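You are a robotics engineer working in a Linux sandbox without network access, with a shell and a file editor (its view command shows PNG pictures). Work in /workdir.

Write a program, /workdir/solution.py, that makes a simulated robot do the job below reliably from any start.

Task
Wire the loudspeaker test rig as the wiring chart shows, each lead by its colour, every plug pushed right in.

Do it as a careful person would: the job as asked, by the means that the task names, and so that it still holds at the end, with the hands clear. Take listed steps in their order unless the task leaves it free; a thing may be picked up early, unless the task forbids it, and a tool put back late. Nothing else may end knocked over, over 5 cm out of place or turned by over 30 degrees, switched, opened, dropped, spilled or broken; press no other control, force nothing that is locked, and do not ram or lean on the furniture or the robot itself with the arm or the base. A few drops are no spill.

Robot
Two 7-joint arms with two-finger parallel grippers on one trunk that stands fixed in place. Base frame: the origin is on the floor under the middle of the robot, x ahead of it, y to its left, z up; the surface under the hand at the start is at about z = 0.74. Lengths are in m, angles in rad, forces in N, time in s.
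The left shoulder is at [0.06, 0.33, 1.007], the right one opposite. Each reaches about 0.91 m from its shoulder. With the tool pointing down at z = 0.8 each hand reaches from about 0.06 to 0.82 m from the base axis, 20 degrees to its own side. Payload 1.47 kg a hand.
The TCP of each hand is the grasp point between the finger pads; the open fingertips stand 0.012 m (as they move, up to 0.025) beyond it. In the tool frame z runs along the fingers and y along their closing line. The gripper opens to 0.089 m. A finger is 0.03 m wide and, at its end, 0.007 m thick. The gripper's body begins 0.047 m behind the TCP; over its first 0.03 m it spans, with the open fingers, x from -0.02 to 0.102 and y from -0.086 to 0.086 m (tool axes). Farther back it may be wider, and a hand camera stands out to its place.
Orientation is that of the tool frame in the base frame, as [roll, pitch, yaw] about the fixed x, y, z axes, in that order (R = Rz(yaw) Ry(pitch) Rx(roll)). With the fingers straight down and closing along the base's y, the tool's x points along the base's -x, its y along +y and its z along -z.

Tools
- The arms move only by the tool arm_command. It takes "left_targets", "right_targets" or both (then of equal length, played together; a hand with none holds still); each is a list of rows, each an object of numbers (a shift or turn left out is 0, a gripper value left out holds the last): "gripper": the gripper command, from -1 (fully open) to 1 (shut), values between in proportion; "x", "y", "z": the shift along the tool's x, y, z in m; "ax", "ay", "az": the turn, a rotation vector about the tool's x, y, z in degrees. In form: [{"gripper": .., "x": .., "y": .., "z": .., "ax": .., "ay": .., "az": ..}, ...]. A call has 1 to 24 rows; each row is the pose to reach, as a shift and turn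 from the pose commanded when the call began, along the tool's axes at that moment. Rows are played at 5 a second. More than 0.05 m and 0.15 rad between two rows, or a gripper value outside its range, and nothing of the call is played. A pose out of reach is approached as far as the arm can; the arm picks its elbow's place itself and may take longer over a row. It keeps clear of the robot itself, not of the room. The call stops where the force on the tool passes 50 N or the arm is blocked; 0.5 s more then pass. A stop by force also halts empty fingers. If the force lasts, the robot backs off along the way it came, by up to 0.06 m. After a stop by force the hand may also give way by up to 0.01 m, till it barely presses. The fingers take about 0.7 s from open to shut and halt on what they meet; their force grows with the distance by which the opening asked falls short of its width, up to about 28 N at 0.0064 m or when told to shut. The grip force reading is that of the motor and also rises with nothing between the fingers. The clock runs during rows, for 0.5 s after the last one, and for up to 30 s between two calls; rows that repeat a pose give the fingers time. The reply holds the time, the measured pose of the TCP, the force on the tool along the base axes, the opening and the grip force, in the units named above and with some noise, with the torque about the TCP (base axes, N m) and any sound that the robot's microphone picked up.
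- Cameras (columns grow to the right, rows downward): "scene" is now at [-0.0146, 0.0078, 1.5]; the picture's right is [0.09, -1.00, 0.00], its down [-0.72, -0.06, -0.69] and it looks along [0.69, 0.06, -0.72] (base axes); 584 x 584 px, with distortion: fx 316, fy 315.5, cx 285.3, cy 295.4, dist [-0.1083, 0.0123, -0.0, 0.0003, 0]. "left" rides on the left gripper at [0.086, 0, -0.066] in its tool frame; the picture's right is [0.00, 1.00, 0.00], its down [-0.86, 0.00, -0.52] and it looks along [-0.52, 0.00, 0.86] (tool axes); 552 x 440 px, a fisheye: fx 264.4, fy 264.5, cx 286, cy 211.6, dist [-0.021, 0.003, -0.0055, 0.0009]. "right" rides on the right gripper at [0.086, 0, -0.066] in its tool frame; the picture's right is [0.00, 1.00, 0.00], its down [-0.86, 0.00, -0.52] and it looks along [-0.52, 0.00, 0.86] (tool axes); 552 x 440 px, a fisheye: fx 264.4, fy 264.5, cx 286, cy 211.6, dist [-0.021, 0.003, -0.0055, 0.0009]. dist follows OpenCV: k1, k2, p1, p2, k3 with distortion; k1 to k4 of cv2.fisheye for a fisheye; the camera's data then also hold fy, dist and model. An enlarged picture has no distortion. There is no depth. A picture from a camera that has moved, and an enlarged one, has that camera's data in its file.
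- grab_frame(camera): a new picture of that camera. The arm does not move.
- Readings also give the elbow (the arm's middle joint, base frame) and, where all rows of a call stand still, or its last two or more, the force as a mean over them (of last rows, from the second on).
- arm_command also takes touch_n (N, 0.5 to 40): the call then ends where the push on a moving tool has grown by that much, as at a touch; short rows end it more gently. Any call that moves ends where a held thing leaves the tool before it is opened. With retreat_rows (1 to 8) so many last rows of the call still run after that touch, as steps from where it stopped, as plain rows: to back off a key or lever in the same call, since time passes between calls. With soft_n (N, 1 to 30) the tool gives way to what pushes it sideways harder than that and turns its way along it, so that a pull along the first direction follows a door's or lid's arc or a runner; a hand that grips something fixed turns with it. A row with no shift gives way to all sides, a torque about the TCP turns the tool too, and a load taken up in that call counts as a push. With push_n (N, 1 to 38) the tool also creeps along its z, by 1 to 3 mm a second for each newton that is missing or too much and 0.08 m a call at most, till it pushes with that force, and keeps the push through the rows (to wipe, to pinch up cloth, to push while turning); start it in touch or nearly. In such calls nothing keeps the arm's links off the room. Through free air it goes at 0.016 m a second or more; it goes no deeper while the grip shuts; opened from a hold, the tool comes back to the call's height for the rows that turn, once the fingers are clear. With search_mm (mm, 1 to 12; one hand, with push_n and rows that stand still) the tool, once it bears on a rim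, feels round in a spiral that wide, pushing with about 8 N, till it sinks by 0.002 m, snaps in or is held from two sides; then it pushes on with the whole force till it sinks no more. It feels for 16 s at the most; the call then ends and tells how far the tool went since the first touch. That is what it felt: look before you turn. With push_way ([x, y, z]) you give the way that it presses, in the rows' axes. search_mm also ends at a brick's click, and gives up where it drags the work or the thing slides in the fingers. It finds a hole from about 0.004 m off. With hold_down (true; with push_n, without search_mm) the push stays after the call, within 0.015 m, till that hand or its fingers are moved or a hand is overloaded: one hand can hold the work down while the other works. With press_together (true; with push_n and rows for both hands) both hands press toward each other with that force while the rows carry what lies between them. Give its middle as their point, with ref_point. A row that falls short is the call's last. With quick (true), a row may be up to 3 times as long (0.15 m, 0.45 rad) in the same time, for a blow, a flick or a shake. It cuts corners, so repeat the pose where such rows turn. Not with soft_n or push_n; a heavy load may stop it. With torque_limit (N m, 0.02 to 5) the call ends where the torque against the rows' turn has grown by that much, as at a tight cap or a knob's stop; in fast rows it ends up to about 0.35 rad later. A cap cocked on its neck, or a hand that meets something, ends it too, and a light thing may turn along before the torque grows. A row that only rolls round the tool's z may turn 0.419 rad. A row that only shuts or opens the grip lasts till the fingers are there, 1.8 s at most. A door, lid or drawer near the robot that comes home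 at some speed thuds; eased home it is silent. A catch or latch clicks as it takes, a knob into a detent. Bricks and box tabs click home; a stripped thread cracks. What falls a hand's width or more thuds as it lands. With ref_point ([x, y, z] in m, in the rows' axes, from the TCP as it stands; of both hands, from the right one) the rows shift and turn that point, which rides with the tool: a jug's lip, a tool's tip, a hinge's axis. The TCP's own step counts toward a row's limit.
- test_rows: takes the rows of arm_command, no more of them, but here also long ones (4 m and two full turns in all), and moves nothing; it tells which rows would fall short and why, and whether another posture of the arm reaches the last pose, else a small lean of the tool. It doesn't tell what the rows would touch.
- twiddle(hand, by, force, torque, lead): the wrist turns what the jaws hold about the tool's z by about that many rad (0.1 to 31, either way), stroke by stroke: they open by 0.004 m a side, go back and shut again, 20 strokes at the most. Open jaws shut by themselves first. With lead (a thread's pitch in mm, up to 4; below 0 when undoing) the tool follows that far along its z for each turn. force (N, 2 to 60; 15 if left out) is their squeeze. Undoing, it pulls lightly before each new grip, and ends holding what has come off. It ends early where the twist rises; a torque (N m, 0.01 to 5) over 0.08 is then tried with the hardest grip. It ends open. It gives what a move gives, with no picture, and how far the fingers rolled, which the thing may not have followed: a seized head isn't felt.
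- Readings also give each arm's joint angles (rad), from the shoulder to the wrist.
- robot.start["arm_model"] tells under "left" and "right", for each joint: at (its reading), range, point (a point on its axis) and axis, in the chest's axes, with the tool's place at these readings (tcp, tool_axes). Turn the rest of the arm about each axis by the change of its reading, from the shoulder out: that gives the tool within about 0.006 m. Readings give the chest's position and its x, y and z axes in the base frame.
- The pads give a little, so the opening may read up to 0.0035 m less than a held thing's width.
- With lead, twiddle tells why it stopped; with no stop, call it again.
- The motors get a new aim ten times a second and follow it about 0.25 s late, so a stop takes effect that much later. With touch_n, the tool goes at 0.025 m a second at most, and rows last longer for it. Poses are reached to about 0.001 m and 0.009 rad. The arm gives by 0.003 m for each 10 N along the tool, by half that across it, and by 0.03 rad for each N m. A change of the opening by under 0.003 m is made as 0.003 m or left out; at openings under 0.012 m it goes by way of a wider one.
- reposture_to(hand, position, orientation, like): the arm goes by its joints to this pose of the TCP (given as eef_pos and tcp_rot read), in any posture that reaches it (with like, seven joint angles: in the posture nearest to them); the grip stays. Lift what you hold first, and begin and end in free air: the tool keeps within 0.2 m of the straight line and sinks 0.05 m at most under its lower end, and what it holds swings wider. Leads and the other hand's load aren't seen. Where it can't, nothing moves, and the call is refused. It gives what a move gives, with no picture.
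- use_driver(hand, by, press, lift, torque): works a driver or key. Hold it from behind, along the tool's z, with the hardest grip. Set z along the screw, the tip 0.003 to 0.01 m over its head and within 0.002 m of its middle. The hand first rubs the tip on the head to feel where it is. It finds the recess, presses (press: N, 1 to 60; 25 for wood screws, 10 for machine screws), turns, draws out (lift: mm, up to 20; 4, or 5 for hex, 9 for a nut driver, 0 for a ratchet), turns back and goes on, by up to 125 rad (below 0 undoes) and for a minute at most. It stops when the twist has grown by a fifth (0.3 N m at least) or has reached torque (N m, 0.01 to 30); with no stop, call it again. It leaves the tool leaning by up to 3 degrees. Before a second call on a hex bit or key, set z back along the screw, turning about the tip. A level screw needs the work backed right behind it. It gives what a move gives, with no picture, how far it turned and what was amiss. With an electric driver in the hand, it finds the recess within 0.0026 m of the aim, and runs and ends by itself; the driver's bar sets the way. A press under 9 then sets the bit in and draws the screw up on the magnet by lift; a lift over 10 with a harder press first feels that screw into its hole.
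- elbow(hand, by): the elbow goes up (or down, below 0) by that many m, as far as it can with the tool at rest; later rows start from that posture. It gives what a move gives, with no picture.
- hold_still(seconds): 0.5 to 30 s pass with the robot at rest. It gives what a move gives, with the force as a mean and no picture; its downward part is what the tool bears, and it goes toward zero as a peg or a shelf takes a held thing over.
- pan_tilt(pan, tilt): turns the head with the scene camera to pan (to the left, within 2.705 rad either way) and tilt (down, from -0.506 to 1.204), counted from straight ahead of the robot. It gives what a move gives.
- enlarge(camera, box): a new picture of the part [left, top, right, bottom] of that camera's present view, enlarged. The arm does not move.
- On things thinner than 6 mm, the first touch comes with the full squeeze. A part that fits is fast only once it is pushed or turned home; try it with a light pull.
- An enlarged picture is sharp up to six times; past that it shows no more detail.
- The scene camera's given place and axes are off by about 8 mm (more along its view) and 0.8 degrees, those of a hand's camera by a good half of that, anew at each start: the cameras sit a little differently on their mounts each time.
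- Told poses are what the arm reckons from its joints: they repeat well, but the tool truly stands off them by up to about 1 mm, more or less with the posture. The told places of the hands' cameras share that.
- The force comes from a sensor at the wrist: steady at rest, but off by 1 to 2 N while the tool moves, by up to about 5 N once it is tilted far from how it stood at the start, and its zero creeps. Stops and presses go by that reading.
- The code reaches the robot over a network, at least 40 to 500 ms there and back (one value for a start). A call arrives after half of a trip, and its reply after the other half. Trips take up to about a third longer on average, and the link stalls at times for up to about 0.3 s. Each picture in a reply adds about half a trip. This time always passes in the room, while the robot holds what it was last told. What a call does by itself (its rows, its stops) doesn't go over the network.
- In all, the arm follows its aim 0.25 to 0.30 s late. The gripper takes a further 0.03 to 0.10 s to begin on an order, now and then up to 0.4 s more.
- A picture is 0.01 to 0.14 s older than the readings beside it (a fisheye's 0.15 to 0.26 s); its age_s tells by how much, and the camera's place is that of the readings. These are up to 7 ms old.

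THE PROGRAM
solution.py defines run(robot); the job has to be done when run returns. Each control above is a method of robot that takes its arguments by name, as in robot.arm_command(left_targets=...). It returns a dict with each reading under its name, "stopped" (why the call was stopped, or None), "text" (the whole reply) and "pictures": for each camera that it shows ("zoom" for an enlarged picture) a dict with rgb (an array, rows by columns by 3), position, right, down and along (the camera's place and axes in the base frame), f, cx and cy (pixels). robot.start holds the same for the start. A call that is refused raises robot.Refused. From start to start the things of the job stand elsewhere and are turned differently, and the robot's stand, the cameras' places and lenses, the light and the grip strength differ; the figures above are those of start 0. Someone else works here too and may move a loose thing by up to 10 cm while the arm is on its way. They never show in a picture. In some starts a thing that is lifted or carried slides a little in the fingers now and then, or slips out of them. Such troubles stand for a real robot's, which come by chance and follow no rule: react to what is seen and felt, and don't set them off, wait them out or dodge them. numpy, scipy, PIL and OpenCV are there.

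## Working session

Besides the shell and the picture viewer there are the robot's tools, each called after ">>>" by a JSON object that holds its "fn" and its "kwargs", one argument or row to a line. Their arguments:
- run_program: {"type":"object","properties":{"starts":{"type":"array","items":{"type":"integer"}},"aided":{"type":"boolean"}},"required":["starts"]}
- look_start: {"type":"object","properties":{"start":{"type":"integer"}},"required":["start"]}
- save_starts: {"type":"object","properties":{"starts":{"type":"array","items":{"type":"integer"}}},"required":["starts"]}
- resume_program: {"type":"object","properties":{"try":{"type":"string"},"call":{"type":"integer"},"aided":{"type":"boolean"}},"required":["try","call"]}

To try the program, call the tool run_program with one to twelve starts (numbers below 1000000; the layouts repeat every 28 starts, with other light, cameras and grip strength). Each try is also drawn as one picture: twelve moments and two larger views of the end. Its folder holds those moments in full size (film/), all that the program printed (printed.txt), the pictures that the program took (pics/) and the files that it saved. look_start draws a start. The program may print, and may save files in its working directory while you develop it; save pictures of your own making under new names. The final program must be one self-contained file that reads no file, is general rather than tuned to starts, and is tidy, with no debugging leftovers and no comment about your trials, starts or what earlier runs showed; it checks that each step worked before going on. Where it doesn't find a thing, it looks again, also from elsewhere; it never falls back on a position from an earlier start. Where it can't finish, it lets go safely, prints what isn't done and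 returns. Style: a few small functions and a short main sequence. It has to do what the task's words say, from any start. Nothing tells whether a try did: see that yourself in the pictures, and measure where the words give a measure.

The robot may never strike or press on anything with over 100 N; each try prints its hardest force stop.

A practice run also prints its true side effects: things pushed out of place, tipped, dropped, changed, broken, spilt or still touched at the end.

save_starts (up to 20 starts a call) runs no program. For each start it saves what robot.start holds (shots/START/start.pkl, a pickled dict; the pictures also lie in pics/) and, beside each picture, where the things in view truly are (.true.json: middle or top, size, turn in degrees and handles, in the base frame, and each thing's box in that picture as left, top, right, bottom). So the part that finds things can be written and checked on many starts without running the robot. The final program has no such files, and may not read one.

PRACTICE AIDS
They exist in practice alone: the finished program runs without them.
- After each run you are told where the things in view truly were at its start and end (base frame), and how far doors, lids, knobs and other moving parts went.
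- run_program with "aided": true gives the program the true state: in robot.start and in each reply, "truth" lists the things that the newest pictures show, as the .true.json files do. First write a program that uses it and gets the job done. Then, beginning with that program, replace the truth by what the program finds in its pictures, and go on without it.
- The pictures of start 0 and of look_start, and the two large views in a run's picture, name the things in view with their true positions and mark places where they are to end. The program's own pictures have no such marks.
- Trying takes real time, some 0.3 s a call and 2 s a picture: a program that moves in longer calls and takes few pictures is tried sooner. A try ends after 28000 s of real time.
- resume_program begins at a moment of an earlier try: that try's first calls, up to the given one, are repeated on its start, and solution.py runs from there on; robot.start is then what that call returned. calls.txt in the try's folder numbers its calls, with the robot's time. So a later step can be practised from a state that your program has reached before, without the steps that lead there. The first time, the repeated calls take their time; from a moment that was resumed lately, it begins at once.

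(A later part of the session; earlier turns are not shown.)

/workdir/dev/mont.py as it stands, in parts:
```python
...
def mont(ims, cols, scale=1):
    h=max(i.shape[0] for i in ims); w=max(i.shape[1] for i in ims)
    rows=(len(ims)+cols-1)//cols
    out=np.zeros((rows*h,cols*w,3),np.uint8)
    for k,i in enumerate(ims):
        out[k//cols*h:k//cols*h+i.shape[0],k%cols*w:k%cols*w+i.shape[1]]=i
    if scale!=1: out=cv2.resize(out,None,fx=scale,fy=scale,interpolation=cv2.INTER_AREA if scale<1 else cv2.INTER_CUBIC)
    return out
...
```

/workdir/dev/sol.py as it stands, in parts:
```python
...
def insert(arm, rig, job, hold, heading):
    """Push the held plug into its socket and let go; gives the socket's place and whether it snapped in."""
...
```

```bash
cd /workdir/dev/src; cat 60_choose.py 70_work.py; cat ../devhead.py ../build.py
```

```text
# ---------------------------------------------------------------- choosing the next plug and its way

Job = namedtuple('Job', 'colour plug socket other')
Way = namedtuple('Way', 'home above grasp lifted halfway gate seat away risen end')


def nominal_hold(kind):
    """How a plug is meant to lie in the tool frame."""
    axis, below = np.array([-np.cos(LEAN), 0, np.sin(LEAN)]), np.array([np.sin(LEAN), 0, np.cos(LEAN)])
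    return Plug([FINGER_HALF, 0, FINGER_END] + 0.033 * axis - (kind.radius - 0.0008) * below, axis)


def grasp_pose(kind, plug):
    return pose_with(nominal_hold(kind).front, plug.front, heading_of(-plug.axis), np.arcsin(-plug.axis[2]) - LEAN)


def seat_pose(hold, socket, heading):
    """The pose at which a plug held like this is upright and right in."""
    return pose_with(hold.front, socket, heading, np.arccos(hold.axis[2]))


def wiring_way(rig, kind, plug, socket, heading, bend):
    """From home down to a plug, with it into its socket, and home again."""
    grasp = grasp_pose(kind, plug)
    seat = seat_pose(nominal_hold(kind), rig.sockets[socket], rig.home[3] + heading)
    back, above = -level(seat[3]), shifted(grasp, 0.07 * UP)
    gate = shifted(seat, (kind.pin + 0.03) * UP + 0.035 * back)
    halfway = np.r_[(above[:3] + gate[:3]) / 2 + 0.015 * UP, seat[3] + bend, 0.3]
    away = shifted(seat, 0.045 * back + 0.02 * UP)
    risen = np.r_[away[:3] + 0.04 * back + 0.09 * UP, away[3], 0.6]
    return Way(rig.home, above, grasp, above, halfway, gate, seat, away, risen, rig.home)


def wiring_ways(rig, job):
    """The ways on which a job may be done, and what speaks against each."""
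    choices = list(product(np.radians(np.arange(-45, 61, 15)), (-0.5, 0.3)))
    ways = [wiring_way(rig, KINDS[job.colour], job.plug, job.socket, *choice) for choice in choices]
    trailing = 0 if job.other is None else trailing_cost(rig, job.other, job.socket)
    return ways, np.array([0.3 * abs(heading) + trailing for heading, _ in choices])


def trailing_cost(rig, plug, socket):
    """How awkwardly the lead's other plug will lie once the first is in this socket."""
    reach = rig.local(plug.front)[:2] - [SOCKET_U[socket], 0]
    length = np.linalg.norm(reach)
    u, v = [SOCKET_U[socket], 0] + reach / length * np.clip(length, 0.24, 0.29)
    return 40 * (max(0, 0.0 - u) + max(0, u - 0.46) + max(0, 0.11 - v) + max(0, v - 0.26)) + 6 * max(0, 0.27 - length)


def survey(arm, rig):
    """Pictures of the table and the boxes."""
    return [arm.look(rig.at([[u, 0.02, -0.04], [u + 0.26, 0.33, -0.04]]), 0) for u in (-0.09, 0.12, 0.33)]


def loose_plugs(pictures, rig, colour, count):
    """Up to `count` plugs that lie behind the boxes, or else on them or before them."""
    found = []
    for v, w, depth in (0.205, -0.038, 0.3), (0.008, 0.008, 0.1), (-0.095, -0.038, 0.1):
        if len(found) < count:
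            found += [(score, plug) for score, plug in peaks(
                *spot_plugs(pictures, colour, rig.at([0.245, v, w]), rig.axes, (0.66, depth)), 0.4)
                if all(np.linalg.norm((plug.front - rig.sockets[i])[:2]) > 0.012 for i in rig.filled)]
    log('  found', colour, [(round(float(s), 2), (rig.local(p.front) * 1000).round()[:2].tolist(), round(np.degrees(heading_of(p.axis) - rig.heading))) for s, p in found[:3]])  # DEV
    return [plug for _, plug in found[:count]]


def choose(arm, rig, wiring, failures):
    """Look round, choose the next job and take up a posture for it."""
    pictures, jobs = survey(arm, rig), []
    dump('survey', pictures=pictures, origin=rig.origin, heading=rig.heading)  # DEV
    for colour, sockets in wiring.items():
        sockets = [socket for socket in sockets if socket not in rig.filled]
        plugs = loose_plugs(pictures, rig, colour, len(sockets))
        for (k, plug), socket in product(enumerate(plugs), sockets):
            cost = 3 * failures[colour] + 2 * failures[colour, socket] + 10 * len(sockets)
            cost += 30 * np.mean([rig.local(p.front)[1] for p in plugs])
            jobs.append((cost, Job(colour, plug, socket, plugs[1 - k] if len(plugs) == 2 else None)))
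    jobs.sort(key=lambda job: job[0])
    for first in range(0, len(jobs), 4):
        options = [(job, way, cost + more) for cost, job in jobs[first:first + 4]
                   for way, more in zip(*wiring_ways(rig, job))]
        some, ways, costs = zip(*options)
        with suppress(Trouble):
            return some[set_out(arm, rig, ways, np.array(costs))]
    raise Trouble('no plug was found within reach')
# ---------------------------------------------------------------- wiring

def locate(arm, rig, colour, guess):
    """Look at a plug closely from two places; gives it as it truly lies."""
    above, middle = shifted(grasp_pose(KINDS[colour], guess), 0.07 * UP), guess.front - guess.axis * BARREL / 2
    side = level(above[3] + np.pi / 2)
    side *= np.sign(side @ (rig.home[:3] - middle))
    pictures, window = [], middle + 0.045 * np.array(list(product((-1, 1), (-1, 1), (0,))))
    for pose in shifted(above, 0.06 * side + 0.03 * UP), above:
        arm.move(pose)
        pictures.append(arm.look(window, 0))
    found = [peak for height in (0.007, 0.015, 0.024, 0.036, 0.053) for peak in peaks(
        *spot_plugs(pictures, colour, np.r_[middle[:2], rig.origin[2] - RIG_HEIGHT + height], np.eye(3), (0.06, 0.06)), 0.1)[:1]]
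    found = [plug for _, plug in sorted(found, key=lambda peak: -peak[0])[:2]] + [guess]
    score, plug = max((fit_plug(pictures, colour, plug) for plug in found), key=lambda fit: fit[0])
    log('  located', round(score, 2), rig.local(plug.front) * 1000 + [0, 0, 46], 'head', round(np.degrees(heading_of(plug.axis) - rig.heading)), 'dip', round(np.degrees(np.arcsin(-plug.axis[2]))), 'moved', (plug.front - guess.front) * 1000)  # DEV
    dump('locate', pictures=pictures, colour=colour, plug=plug, guess=guess, origin=rig.origin, heading=rig.heading)  # DEV
    if score < 0.38:
        raise Trouble(f'the {colour} plug is not where it was')
    return plug


def pick(arm, rig, kind, plug):
    """Take a plug by its barrel; gives how it lies in the tool frame."""
    table = rig.origin[2] - RIG_HEIGHT - 0.0005
    if abs(plug.axis[2]) < 0.1 and plug.front[2] - plug.axis[2] * BARREL / 2 < table + kind.radius + 0.0025:
        plug = Plug(np.r_[plug.front[:2], table + kind.radius], level(heading_of(plug.axis)))
    grasp, gap = grasp_pose(kind, plug), 2 * kind.radius + 0.009
    arm.move(shifted(grasp, 0.04 * UP), shifted(grasp, 0.014 * UP), gap=gap)
    lowest = min((grasp[:3] + tool_axes(grasp) @ [x, 0, FINGER_END])[2] for x in (-FINGER_HALF, FINGER_HALF)) - table
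    for _ in range(3):
        touched = arm.feel((grasp[2] - arm.pose[2] - 0.003 * (lowest < 0.002)) * UP, 4)
        high = arm.pose[2] - grasp[2]
        log('  down', touched, 'high', round(high * 1000, 1), 'lowest', round(lowest * 1000, 1), arm.read('force'))  # DEV
        if high < 0.0015 + max(0, -lowest):
            break
        arm.grip(gap + 0.014)
        arm.shift(0.008 * UP)
        arm.grip(gap - 0.002)
    else:
        raise Trouble('something lies in the way of the fingers')
    if touched:
        arm.shift(0.001 * UP)
    arm.grip(0)
    log('  gripped', arm.read('finger_gap'), arm.read('finger_force'), arm.read('force'))  # DEV
    if not holding(arm, kind):
        raise Trouble('the fingers did not close on the plug')
    return Plug((plug.front - arm.pose[:3]) @ arm.axes * [1, 0, 1], unit(plug.axis @ arm.axes * [1, 0, 1]))


def holding(arm, kind):
    return -0.003 < arm.read('finger_gap') - 2 * kind.radius < 0.0015


def put_back(arm, kind, way):
    """Lay the held plug down where it was taken, by the way it came."""
    if arm.read('finger_gap') > 0.003:
        back = np.array([way.gate, way.halfway, way.lifted])
        back = back[np.linalg.norm(wrap(back - arm.pose) * [1, 1, 1, 0.1, 0.1], axis=1).argmin():]
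        arm.shift(UP * max(0, back[0, 2] - arm.pose[2]), step=0.01)
        arm.move(*back, shifted(way.grasp, 0.025 * UP), step=0.03)
        arm.feel(-0.025 * UP, 4)
    arm.grip(2 * kind.radius + 0.009)


def aim(arm, rig, job, hold, heading):
    """Look at the held plug over its socket; gives how it is held and the socket's place."""
    kind, place = KINDS[job.colour], rig.sockets[job.socket]
    arm.move(shifted(seat_pose(hold, place, heading), (kind.pin + 0.022) * UP), step=0.02)
    picture = arm.look([arm.at(hold.front - 0.04 * hold.axis), place], 16)
    score, seen = fit_held(arm, picture, job.colour, hold)
    ring = find_socket(picture, place, 0.002, 0.0075, 0.0002)
    log('  aim', round(score, 2), (seen.front * 1000).round(1), 'lean', round(np.degrees(np.arcsin(seen.axis[2])), 1), 'moved', ((seen.front - hold.front) * 1000).round(1), 'ring', round(float(NOW['ring']), 2), None if ring is None else ((ring - place) * 1000).round(1)[:2], arm.read('finger_gap'))  # DEV
    dump('aim', pictures=[picture], colour=job.colour, hold=hold, seen=seen, tcp=arm.pose[:3], axes=arm.axes, socket=place, ring=ring)  # DEV
    if score < 0.55 or not holding(arm, kind):
        raise Trouble(f'the {job.colour} plug has slipped in the fingers')
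    return seen, place if ring is None else ring


def approach(arm, kind, hold, place, heading):
    """Lead the pin to the hole along the line of sight, on which its place is least sure; gives the force at rest."""
    tip = hold.front + (kind.pin - 0.6 * kind.pin_radius) * hold.axis
    pose = pose_with(tip, place, heading, np.arccos(hold.axis[2]))
    sight = tool_axes(pose) @ unit(tip - CAMERA_AT)
    arm.move(shifted(pose, -0.009 * sight), step=0.01)
    rest = arm.read('force')
    for along in np.arange(-0.004, 0.0061, 0.002):
        arm.nudge(place + along * sight - arm.at(tip))
        log('   sight', round(along * 1000), ((arm.at(tip) - place - along * sight) * 1000).round(1), (arm.read('force') - rest).round(1))  # DEV
        if np.linalg.norm(arm.read('force') - rest) > 1.2:
            break
    return rest


def press(arm, rest, lowest, most):
    """Push down in steps, giving way sideways, to a height or a force; tells whether the plug snapped in."""
    snapped = False
    for _ in range(20):
        force = arm.read('force') - rest
        if arm.pose[2] < lowest or force[2] > (8 if snapped else most):
            break
        snapped |= arm.nudge(force * [0.0005, 0.0005, 0] - 0.003 * UP)
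        log('   press', round((arm.pose[2] - lowest) * 1000, 1), (arm.read('force') - rest).round(1), snapped)  # DEV
    return snapped


def let_go(arm, rest, gap):
    arm.nudge(0.0006 * (arm.read('force') - rest))
    arm.grip(gap)


def insert(arm, rig, job, hold, heading):
    """Push the held plug into its socket and let go; gives the socket's place and whether it snapped in."""
    kind = KINDS[job.colour]
    for _ in range(3):
        hold, place = aim(arm, rig, job, hold, heading)
        rest = approach(arm, kind, hold, place, heading)
        seated, touched = seat_pose(hold, place, heading)[2], arm.pose[2]
        snapped = press(arm, rest, seated + kind.pin - 0.007, 11)
        depth = seated + kind.pin - arm.pose[2]
        log('  enter touch', round((seated + kind.pin - touched) * 1000, 1), 'depth', round(depth * 1000, 1), (arm.read('force') - rest).round(1))  # DEV
        if snapped or depth + touched - arm.pose[2] > 0.0065:
            snapped = snapped or press(arm, rest, seated - 0.003, 34)
            log('  pushed', snapped, round((arm.pose[2] - seated) * 1000, 1), (arm.read('force') - rest).round(1))  # DEV
            let_go(arm, rest, 2 * kind.radius + 0.007)
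            return place, snapped
        dump('rim', pictures=[arm.look([arm.at(hold.front - 0.04 * hold.axis), place], 16)], colour=job.colour, hold=hold, seen=hold, tcp=arm.pose[:3], axes=arm.axes, socket=place, ring=place)  # DEV
        arm.shift(0.015 * UP, step=0.005)
    raise Trouble(f'the {job.colour} plug did not enter its socket')


def push_shoulder(arm, kind, place, proud, heading):
    """Take a standing plug by its relief and push on the barrel's end; tells whether it snapped in."""
    hold = nominal_hold(kind)
    hold = Plug(hold.front + (BARREL - 0.003) * hold.axis - [0, 0, 0.005], hold.axis)
    seat = seat_pose(hold, place, heading)
    before, above = arm.pose, shifted(seat, (proud + 0.003) * UP)
    arm.move(shifted(above, -0.03 * level(heading)), above, gap=0.02, step=0.015)
    rest = arm.read('force')
    arm.grip(0)
    snapped = arm.read('finger_gap') > 0.004 and press(arm, rest, seat[2] - 0.004, 36)
    log('  shoulder', snapped, arm.read('finger_gap'), round((arm.pose[2] - seat[2]) * 1000, 1), (arm.read('force') - rest).round(1))  # DEV
    let_go(arm, rest, 0.02)
    arm.move(shifted(arm.pose, -0.03 * level(heading)), before, step=0.015)
    return snapped


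def see_home(arm, job, place, snapped, heading):
    """Make sure that the plug is right in; tells whether it stands in its socket at all."""
    for pushes in range(3):
        proud = standing(arm.look([place, place + 0.05 * UP], 16), job.colour, place)
        if proud is None or proud < (0.003 if snapped else 0.0015 * pushes) or pushes == 2:
            return snapped or proud is not None
        snapped = push_shoulder(arm, KINDS[job.colour], place, proud, heading)


def plug_in(arm, rig, job):
    """Take the job's plug to its socket, from home and back there."""
    kind, job = KINDS[job.colour], job._replace(plug=locate(arm, rig, job.colour, job.plug))
    ways, costs = wiring_ways(rig, job)
    way = ways[set_out(arm, rig, [way[1:] for way in ways], costs, may_swing=False)]
    log('  way heading', round(np.degrees(way.seat[3] - rig.home[3])), 'bend', round(way.halfway[3] - way.seat[3], 1))  # DEV
    try:
        hold = pick(arm, rig, kind, job.plug)
        arm.move(way.lifted, way.halfway, way.gate, step=0.03)
        place, snapped = insert(arm, rig, job, hold, way.seat[3])
    except Trouble:
        put_back(arm, kind, way)
        raise
    arm.move(way.away, step=0.02)
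    if see_home(arm, job, place, snapped, way.seat[3]):
        rig.filled.add(job.socket)
    arm.move(way.risen, way.end)


def wire(arm, rig, wiring):
    failures = Counter()
    while len(rig.filled) < len(SOCKET_U) and failures['all'] < 8:
        job = None
        try:
            job = choose(arm, rig, wiring, failures)
            log('>>', job.colour, (rig.local(job.plug.front) * 1000).round()[:2], 'socket', job.socket)  # DEV
            plug_in(arm, rig, job)
        except Trouble as trouble:
            log('TROUBLE', trouble)  # DEV
            failures.update(['all'] + ([job.colour, (job.colour, job.socket)] if job else []))
        go_home(arm, rig)
        NOW['hook']()  # DEV


def run(robot):
    robot = Spy(robot)  # DEV
    rig = find_rig(robot)
    NOW['near'] = lambda arm: nearness(arm, rig, arm.read('joint angles')[None]).max().round(1)  # DEV
    NOW['hook'] = lambda: None  # DEV
    left, right = Arm(robot, 'left'), Arm(robot, 'right')
    arm, idle = (right, left) if rig.heading < -0.4 else (left, right)
    park(idle, rig)
    go_home(arm, rig)
    calibrate(arm, rig)
    wiring = read_chart(arm, rig)
    log(wiring, 'STATE', arm.side, arm.mount_error.tolist(), arm.cast.tolist(), rig.origin.tolist(), rig.heading, rig.chart[0].tolist())  # DEV
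    wire(arm, rig, wiring)
    log('END', sorted(rig.filled))  # DEV

import pickle, time, os
np.set_printoptions(precision=4, suppress=True, linewidth=200)
_log = open('log.txt', 'w') if __name__ != 'sol' else None
_dump = []
NOW = {}
def log(*a):
    print('[%s #%s c%.0f]' % (NOW.get('t'), NOW.get('n'), time.process_time()), *a, file=_log, flush=True)
def dump(tag, **kw):
    if _log is None: return
    def slim(v):
        if isinstance(v, dict): return {k: (cv2.imencode('.png', x)[1] if k == 'rgb' else slim(x)) for k, x in v.items() if k not in ('maps',)}
        if isinstance(v, list): return [slim(x) for x in v]
        if hasattr(v, '_asdict'): return dict(v._asdict())
        return v
    _dump.append(1)
    pickle.dump(slim(dict(kw, t=NOW.get('t'), truth=NOW.get('truth'))), open('d%03d_%s.pkl' % (len(_dump), tag), 'wb'))
class Spy:
    def __init__(s, robot): s._r = robot; NOW['n'] = 0
    def __getattr__(s, name):
        f = getattr(s._r, name)
        if name in ('start', 'Refused'): return f
        def call(**kw):
            NOW['n'] += 1
            r = f(**kw)
            NOW['t'] = r.get('time_s', NOW.get('t')); NOW['truth'] = r.get('truth')
            odd = {k: v for k, v in r.items() if v is not None and not k.startswith(('left_', 'right_', 'chest', 'head', 'time', 'text', 'truth', 'pictures', 'taken', 'left joints', 'right joints', 'hardest', 'stops so far'))}
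            odd = {k: str(v)[:90] for k, v in odd.items() if 'as was asked' not in str(v) and k != 'heard' or k == 'heard' and v != 'snap'}
            if odd and name not in ('enlarge', 'grab_frame'): log('   !', name, odd)
            return r
        return call
import sys,glob,re
final='final' in sys.argv
parts=[open(f).read() for f in sorted(glob.glob('/workdir/dev/src/*.py'))]
s='\n\n'.join(parts)
if final:
    s=''.join(l for l in s.splitlines(True) if '# DEV' not in l)
else:
    s=s.replace('\nUP = ',open('/workdir/dev/devhead.py').read()+'\nUP = ',1)
    for a in sys.argv[1:]:
        if a.endswith('.py'): s+='\n\n'+open('/workdir/dev/'+a).read()
open('/workdir/dev/sol.py' if 'lib' in sys.argv else '/workdir/solution.py','w').write(s)
```

```bash
cd /workdir; ls runs; ls runs/017_start1/film; cat dev/sum.py; cat dev/mont.py dev/t11.py dev/t12.py
```

```text
002_start1
004_start1
005_start1
006_start1
007_start1
008_start1
008_start10
008_start3
009_start1
010_start0
010_start1
010_start12
010_start15
010_start20
010_start8
011_start10
011_start3
011_start5
012_start3
013_start3
014_start3
015_start3
016_start3
017_start1
017_start10
017_start15
017_start3
017_start5
017_start8
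00_0s.png
01_27s.png
02_70s.png
03_93s.png
04_120s.png
05_174s.png
06_217s.png
07_306s.png
08_381s.png
09_476s.png
10_654s.png
11_698s.png
import sys,re,glob
for f in sorted(glob.glob('/workdir/runs/'+sys.argv[1]+'/log.txt')):
    print('==',f.split('/')[-2]); line=''
    for l in open(f):
        m=re.match(r'\[(\S+) #(\d+) c\d+\]\s*(.*)',l)
        if not m: continue
        t,n,s=m.groups(); w=s.replace('[ ','[').split(); g=lambda x:re.sub(r'\s+',' ',x).replace('[ ','[').replace(' ]',']')
        if s.startswith('>>'): print(line); line=f'#{n} '+g(s[3:]).replace('.','').replace('socket ','s')
        elif s.startswith('located'): line+=' L'+w[1]+' h'+w[w.index('head')+1]+' d'+w[w.index('dip')+1]
        elif s.startswith('way heading'): line+=' H'+w[2]
        elif s.startswith('down') and abs(float(w[3]))>1: line+=' DOWN'+w[3]
        elif s.startswith('aim'): line+=' | a'+w[1]+' l'+w[w.index('lean')+1]+' r'+w[w.index('ring')+1]
        elif s.startswith('enter'): line+=' e'+w[2]+'/'+w[4]
        elif s.startswith('pushed'): line+=' P'+w[1][0]+w[2]+'/'+g(s).split()[-1].strip(']')
        elif s.startswith('standing'): line+=' S'+w[2]+'/'+w[3]
        elif s.startswith('shoulder'): line+=' SH'+w[1][0]+w[3]+'/'+g(s).split()[-1].strip(']')
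        elif s.startswith('TROUBLE') or s.startswith('END') or s.startswith('NOTE'): line+=f' #{n} '+s[:90]
        elif s.startswith('!') and 'as much as' not in s and 'snap' not in s: line+=f' #{n}'+s[13:110]
        elif s.startswith('move') and (float(w[-1])>0.8 or float(w[-3])>0.25): line+=f' #{n}(near {w[-1]} dq {w[-3]})'
    print(line)
import sys, cv2, numpy as np
def mont(ims, cols, scale=1):
    h=max(i.shape[0] for i in ims); w=max(i.shape[1] for i in ims)
    rows=(len(ims)+cols-1)//cols
    out=np.zeros((rows*h,cols*w,3),np.uint8)
    for k,i in enumerate(ims):
        out[k//cols*h:k//cols*h+i.shape[0],k%cols*w:k%cols*w+i.shape[1]]=i
    if scale!=1: out=cv2.resize(out,None,fx=scale,fy=scale,interpolation=cv2.INTER_AREA if scale<1 else cv2.INTER_CUBIC)
    return out
if __name__=='__main__':
    out,cols,scale=sys.argv[1],int(sys.argv[2]),float(sys.argv[3])
    cv2.imwrite(out,mont([cv2.imread(f) for f in sys.argv[4:]],cols,scale))
from t4 import *
import sys
# usage: cols scale run:tag:t0:t1 ...
ims=[]
for a in sys.argv[3:]:
    r,tag,t0,t1=a.split(':')
    for f in files(f'{r}/d*_{tag}.pkl'):
        d=load(f)
        if not float(t0)<=d['t']<=float(t1): continue
        for p in d['pictures'][-1:] if tag!='survey' else d['pictures']:
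            im=np.uint8(255*(p['rgb']/255)**0.75)
            if 'seen' in d: s=d['seen']; draw(p,d['colour'],Plug(d['tcp']+d['axes']@s['front'],d['axes']@s['axis']),im)
            if 'plug' in d: draw(p,d['colour'],Plug(**d['plug']),im)
            if 'height' in d: draw(p,d['colour'],Plug(d['socket']+d['height']*UP,-UP),im)
            cv2.putText(im,r[4:]+' '+f.split('/')[-1][5:-4]+' %.0f'%d['t'],(5,25),0,0.8,(255,255,0),2); ims.append(im)
cam.save('../view/a.png',mont(ims,int(sys.argv[1]),float(sys.argv[2])))
from t4 import *
import sys
# ortho of survey dumps: cols w run:index ...
ims=[]
for a in sys.argv[3:]:
  r,ks=a.split(':')
  for k in ks.split(','):
    d=load(files(f'{r}/d*survey.pkl')[int(k)]); rig=Rig(d['origin'],d['heading'])
    g=plane(rig.at([0,0,float(sys.argv[2])]),*rig.axes.T[:2],np.arange(-.09,.59,.0011),np.arange(.33,-.11,-.0011))
    im=np.zeros(g.shape,np.uint8)
    for p in d['pictures'][::2]+d['pictures'][1:2]:
        m=within(p,g,2); im[m]=sample(p['rgb'],project(p,g))[m]
    im=np.uint8(255*(im/255)**0.75)
    cv2.putText(im,r[4:]+' %s t%.0f'%(k,d['t']),(5,25),0,.8,(255,255,0),2); ims.append(im)
cam.save('../view/a.png',mont(ims,int(sys.argv[1])))
```

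```bash
cd /workdir; python3 dev/sum.py '017_start1'; ls runs/017_start1 | head -20; python3 - <<'E'
import cv2,glob
for r in ['1','3','5','10']:
    f=glob.glob(f'runs/017_start{r}/film/11_*.png')[0]; print(f,cv2.imread(f).shape)
E
ls runs/017_start1/*.png runs/017_start1/*.txt
```

```text
== 017_start1
 #2(near 2.2 dq 0.0)
#26 green [-25 117] s5 L0.69 h180 d0 H-15 | a0.74 l13.0 r0.97 e2.9/7.3 PT0.1/12.9 S0.6/0.7
#58 green [379 112] s1 L0.65 h5 d0 H-30 | a0.79 l12.3 r0.96 e2.9/7.6 PT-0.2/9.7 S-0.2/0.61
#90 white [49 147] s2 L0.74 h179 d2 H-15 | a0.69 l12.3 r0.93 e2.3/7.7 PF-3.6/21.9 S3.8/0.75 SHT4.0/22.4 S1.4/0.59
#135 white [367 126] s0 L0.65 h9 d0 H-15 | a0.74 l12.3 r0.97 e2.9/7.1 PT-0.9/18.8 S-0.6/0.75
#169 red [457 177] s8 L0.68 h0 d-1 H15 | a0.83 l12.0 r0.67 e5.7/8.8 PT-1.4/15.7 S0.0/0.77
#210 red [121 161] s11 L0.68 h135 d0 H15 | a0.75 l11.6 r0.86 e3.2/7.0 PT-0.2/15.4 S0.8/0.79
#250 yellow [21 207] s3 L0.73 h-180 d-1 H-15 | a0.75 l12.8 r0.92 e3.0/7.2 PT1.0/10.4 S1.4/0.8
#282 yellow [337 169] s9 L0.68 h34 d0 H15 | a0.78 l12.1 r0.83 e4.6/8.3 PT-1.2/9.4 S0.0/0.75
#314 blue [51 249] s7 L0.63 h179 d0 H15 DOWN1.2 | a0.85 l12.0 r0.86 e3.1/9.4 PT-1.0/12. S-0.2/0.75
#354 blue [416 221] s10 L0.7 h98 d-1 H15 | a0.79 l11.6 r0.86 e3.9/7.7 PT-0.5/10.8 S0.0/0.76
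#392 purple [365 259] s6 L0.61 h-1 d0 H15 | a0.78 l12.1 r0.93 e2.8/7.4 PT-1.1/12.6 S-0.6/0.62
#426 purple [53 199] s4 L0.62 h121 d0 H-15 | a0.76 l12.9 r0.28 e0.5/7.1 PF-2.8/34.4 S3.4/0.7 SHT-1.2/30.4 S-0.6/0.69 #474 END [0, 1, 2, 3, 4, 5, 6, 7, 8, 9, 10, 11]
calls.txt
d001_calib.pkl
d002_chart.pkl
d003_survey.pkl
d004_locate.pkl
d005_aim.pkl
d006_seat.pkl
d007_survey.pkl
d008_locate.pkl
d009_aim.pkl
d010_seat.pkl
d011_survey.pkl
d012_locate.pkl
d013_aim.pkl
d014_seat.pkl
d015_seat.pkl
d016_survey.pkl
d017_locate.pkl
d018_aim.pkl
d019_seat.pkl
runs/017_start1/film/11_698s.png (400, 640, 3)
runs/017_start3/film/11_660s.png (400, 640, 3)
runs/017_start5/film/11_863s.png (400, 640, 3)
runs/017_start10/film/11_675s.png (400, 640, 3)
runs/017_start1/calls.txt
runs/017_start1/film.png
runs/017_start1/log.txt
runs/017_start1/printed.txt
```

```bash
cd /workdir; python3 - <<'E'
import cv2,glob,sys
sys.path.insert(0,'dev')
from mont import mont
ims=[]
for r in ['1','3','5','10']:
    f=glob.glob(f'runs/017_start{r}/film/11_*.png')[0]; ims.append(cv2.imread(f))
cv2.imwrite('view/a.png',mont(ims,2,1.4))
E
cat runs/017_start1/printed.txt | head -50
```

```text
(no output)
```

View /workdir/view/a.png

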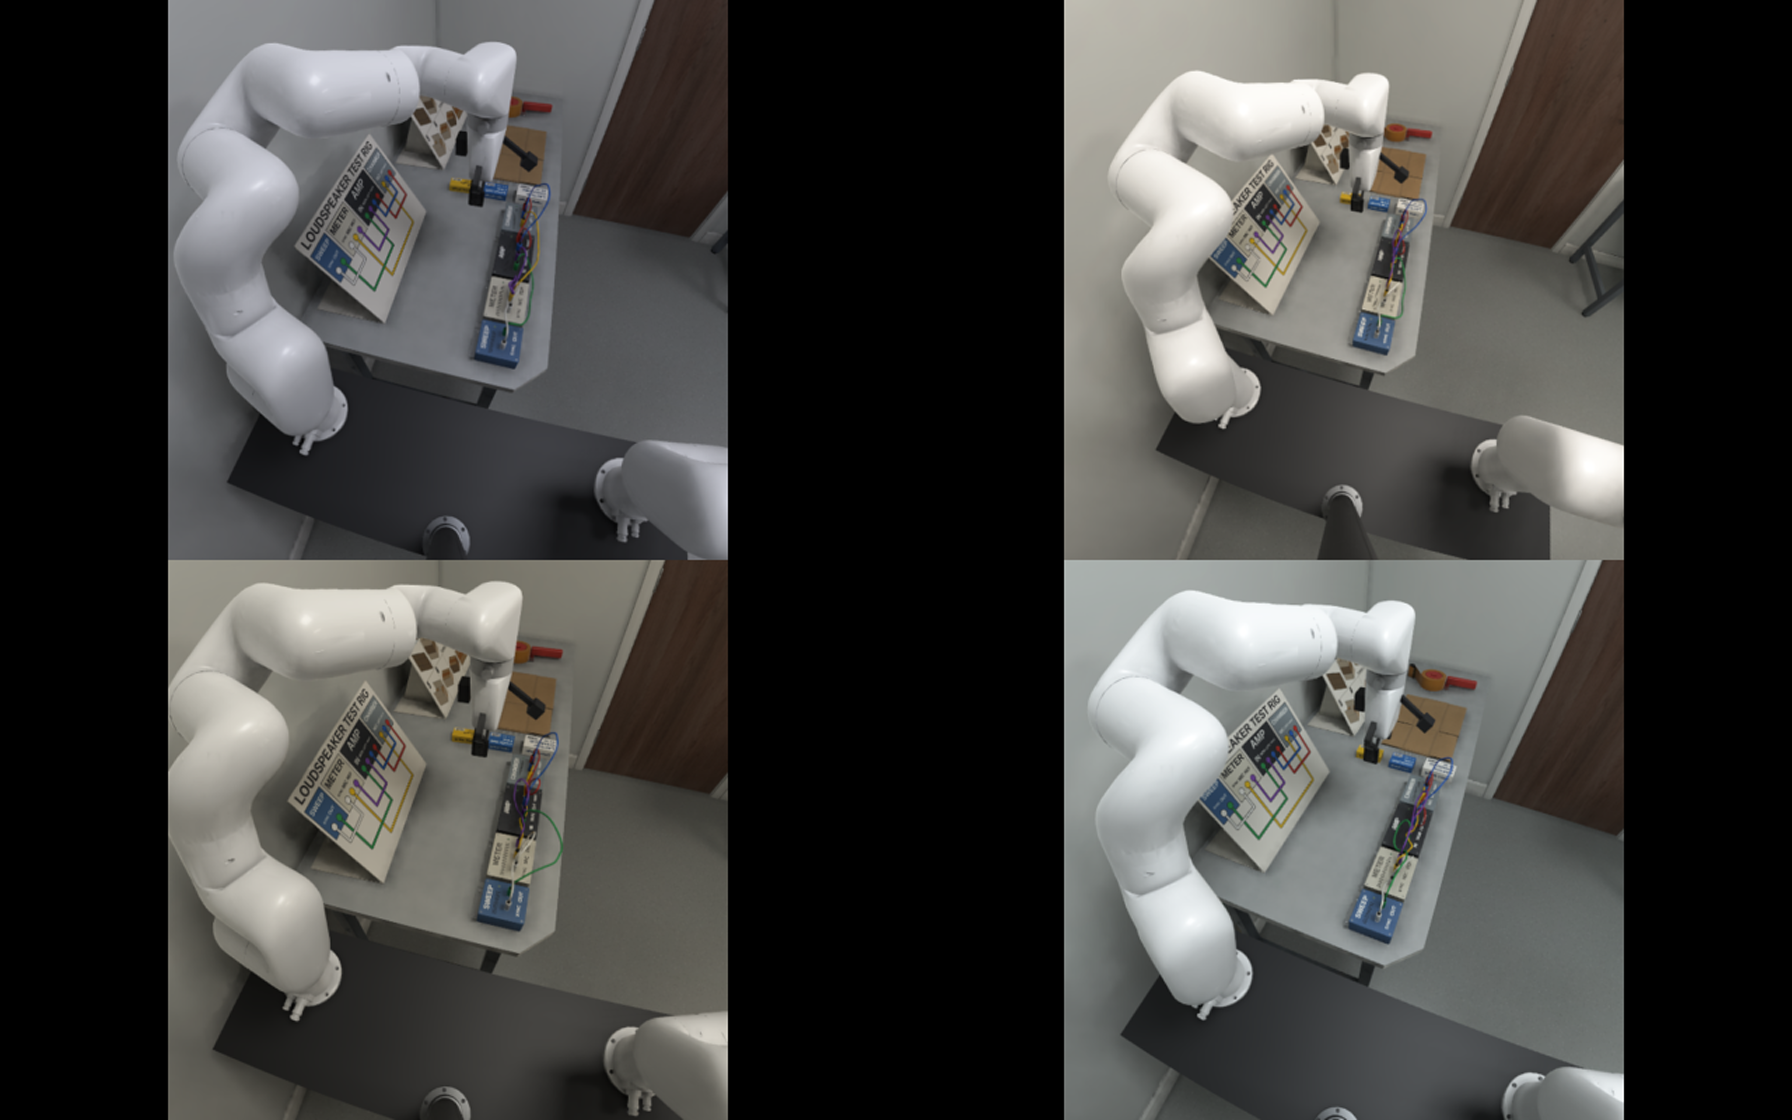

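```bash
cd /workdir; python3 - <<'E'
import cv2,glob,sys
sys.path.insert(0,'dev')
from mont import mont
ims=[]
for r in ['1','3']:
    im=cv2.imread(f'runs/017_start{r}/film.png'); print(im.shape)
    ims.append(im[im.shape[0]*3//5:])
cv2.imwrite('view/a.png',mont(ims,1,1))
E
```

```text
(1000, 1280, 3)
(1000, 1280, 3)
```

View /workdir/view/a.png

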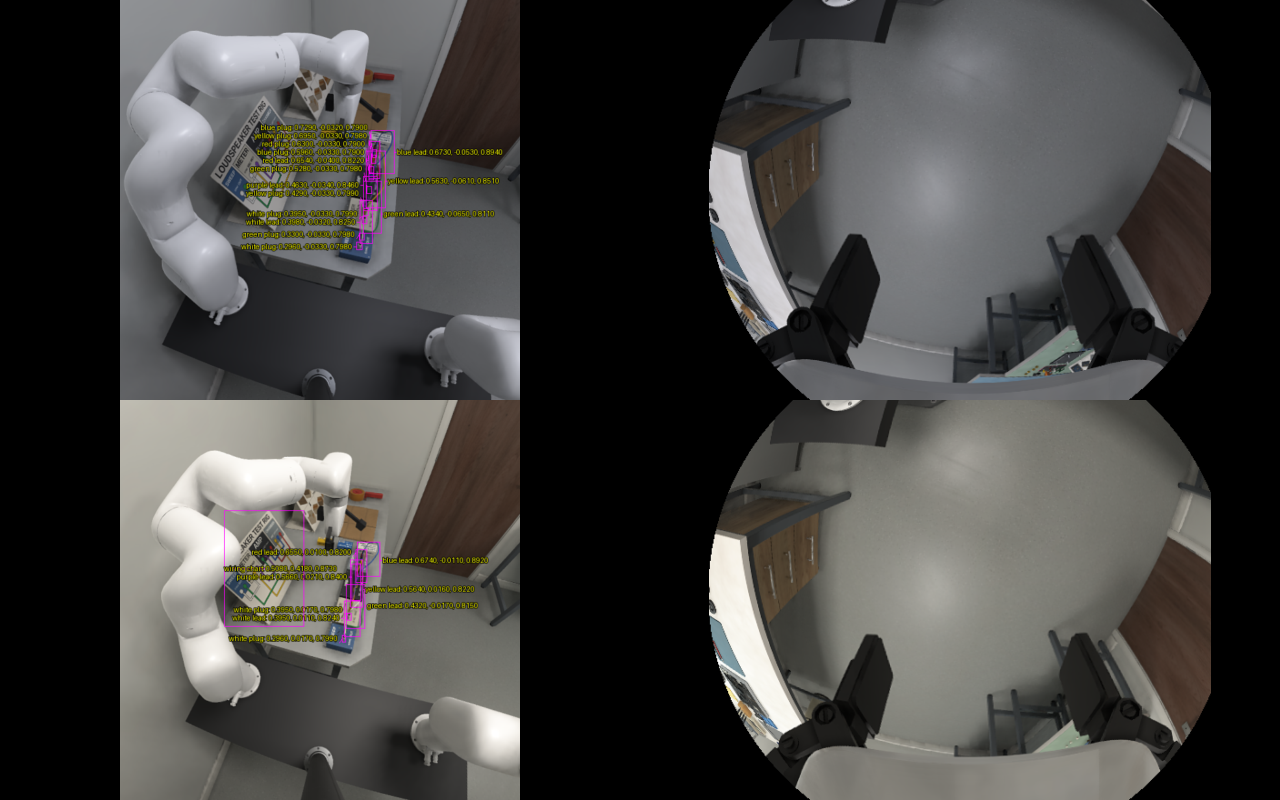

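```bash
cd /workdir/dev; python3 build.py lib; python3 t12.py 2 0.0 017_start1:4,6,8,11 017_start3:4,6,8,11; python3 sum.py '017_start3' | cut -c1-200
```

```text
== 017_start3

#28 green [-31 99] s5 L0.68 h-179 d0 H-15 | a0.77 l12.0 r0.96 e4.0/9.5 PT-4.0/18.2 S-1.2/0.61
#64 green [381 103] s1 L0.66 h2 d0 H-30 | a0.74 l12.0 r0.97 e2.4/9.1 PT-0.5/14.6 S-0.2/0.58
#96 white [19 126] s2 L0.69 h-178 d2 H-15 | a0.71 l12.1 r0.85 e3.7/7.9 PT-2.8/18.1 S0.2/0.63
#132 white [346 130] s0 L0.65 h16 d0 H-30 | a0.75 l12.4 r0.97 e3.1/8.5 PT-0.8/10.1 S1.2/0.72
#164 red [457 177] s8 L0.69 h0 d0 H0 | a0.84 l11.6 r0.96 e6.0/9.3 PT-0.2/8.8 S0.6/0.75
#202 red [119 161] s11 L0.67 h134 d0 H15 | a0.76 l12.3 r0.93 e6.8/8.8 PT-0.4/13.1 S-0.2/0.77
#241 yellow [21 207] s3 L0.73 h180 d-1 H-15 | a0.75 l12.1 r0.87 e4.0/8.5 PF-4.9/20.8 S2.8/0.77 SHT2.2/24.4 S-0.2/0.72
#287 yellow [337 171] s9 L0.66 h32 d-2 H15 | a0.79 l11.7 r0.76 e2.5/9.6 PT-2.7/18.6 S-0.8/0.75
#323 blue [43 239] s7 L0.68 h180 d-1 H15 | a0.85 l11.5 r0.82 e4.3/7.1 PF-4.9/24.4 S2.4/0.57 SHF0.3/38.6 S2.2/0.52 SHF0.2/36.4 S3.4/0.51
#400 blue [416 219] s10 L0.7 h102 d0 H15 | a0.74 l11.6 r0.91 e6.2/8.1 PT-1.4/9.9 S-0.6/0.68
#437 purple [25 269] s6 L0.66 h-180 d0 H-15 | a0.76 l12.4 r0.35 e4.2/10.2 PT-5.4/19.2 S-0.6/0.73
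#473 purple [366 231] s4 L0.58 h97 d1 H-15 | a0.72 l12.5 r0.88 e3.0/7.2 PT-1.0/13.7 S-0.8/0.71 #502 END [0, 1, 2, 3, 4, 5, 6, 7, 8, 9, 10, 11]
```

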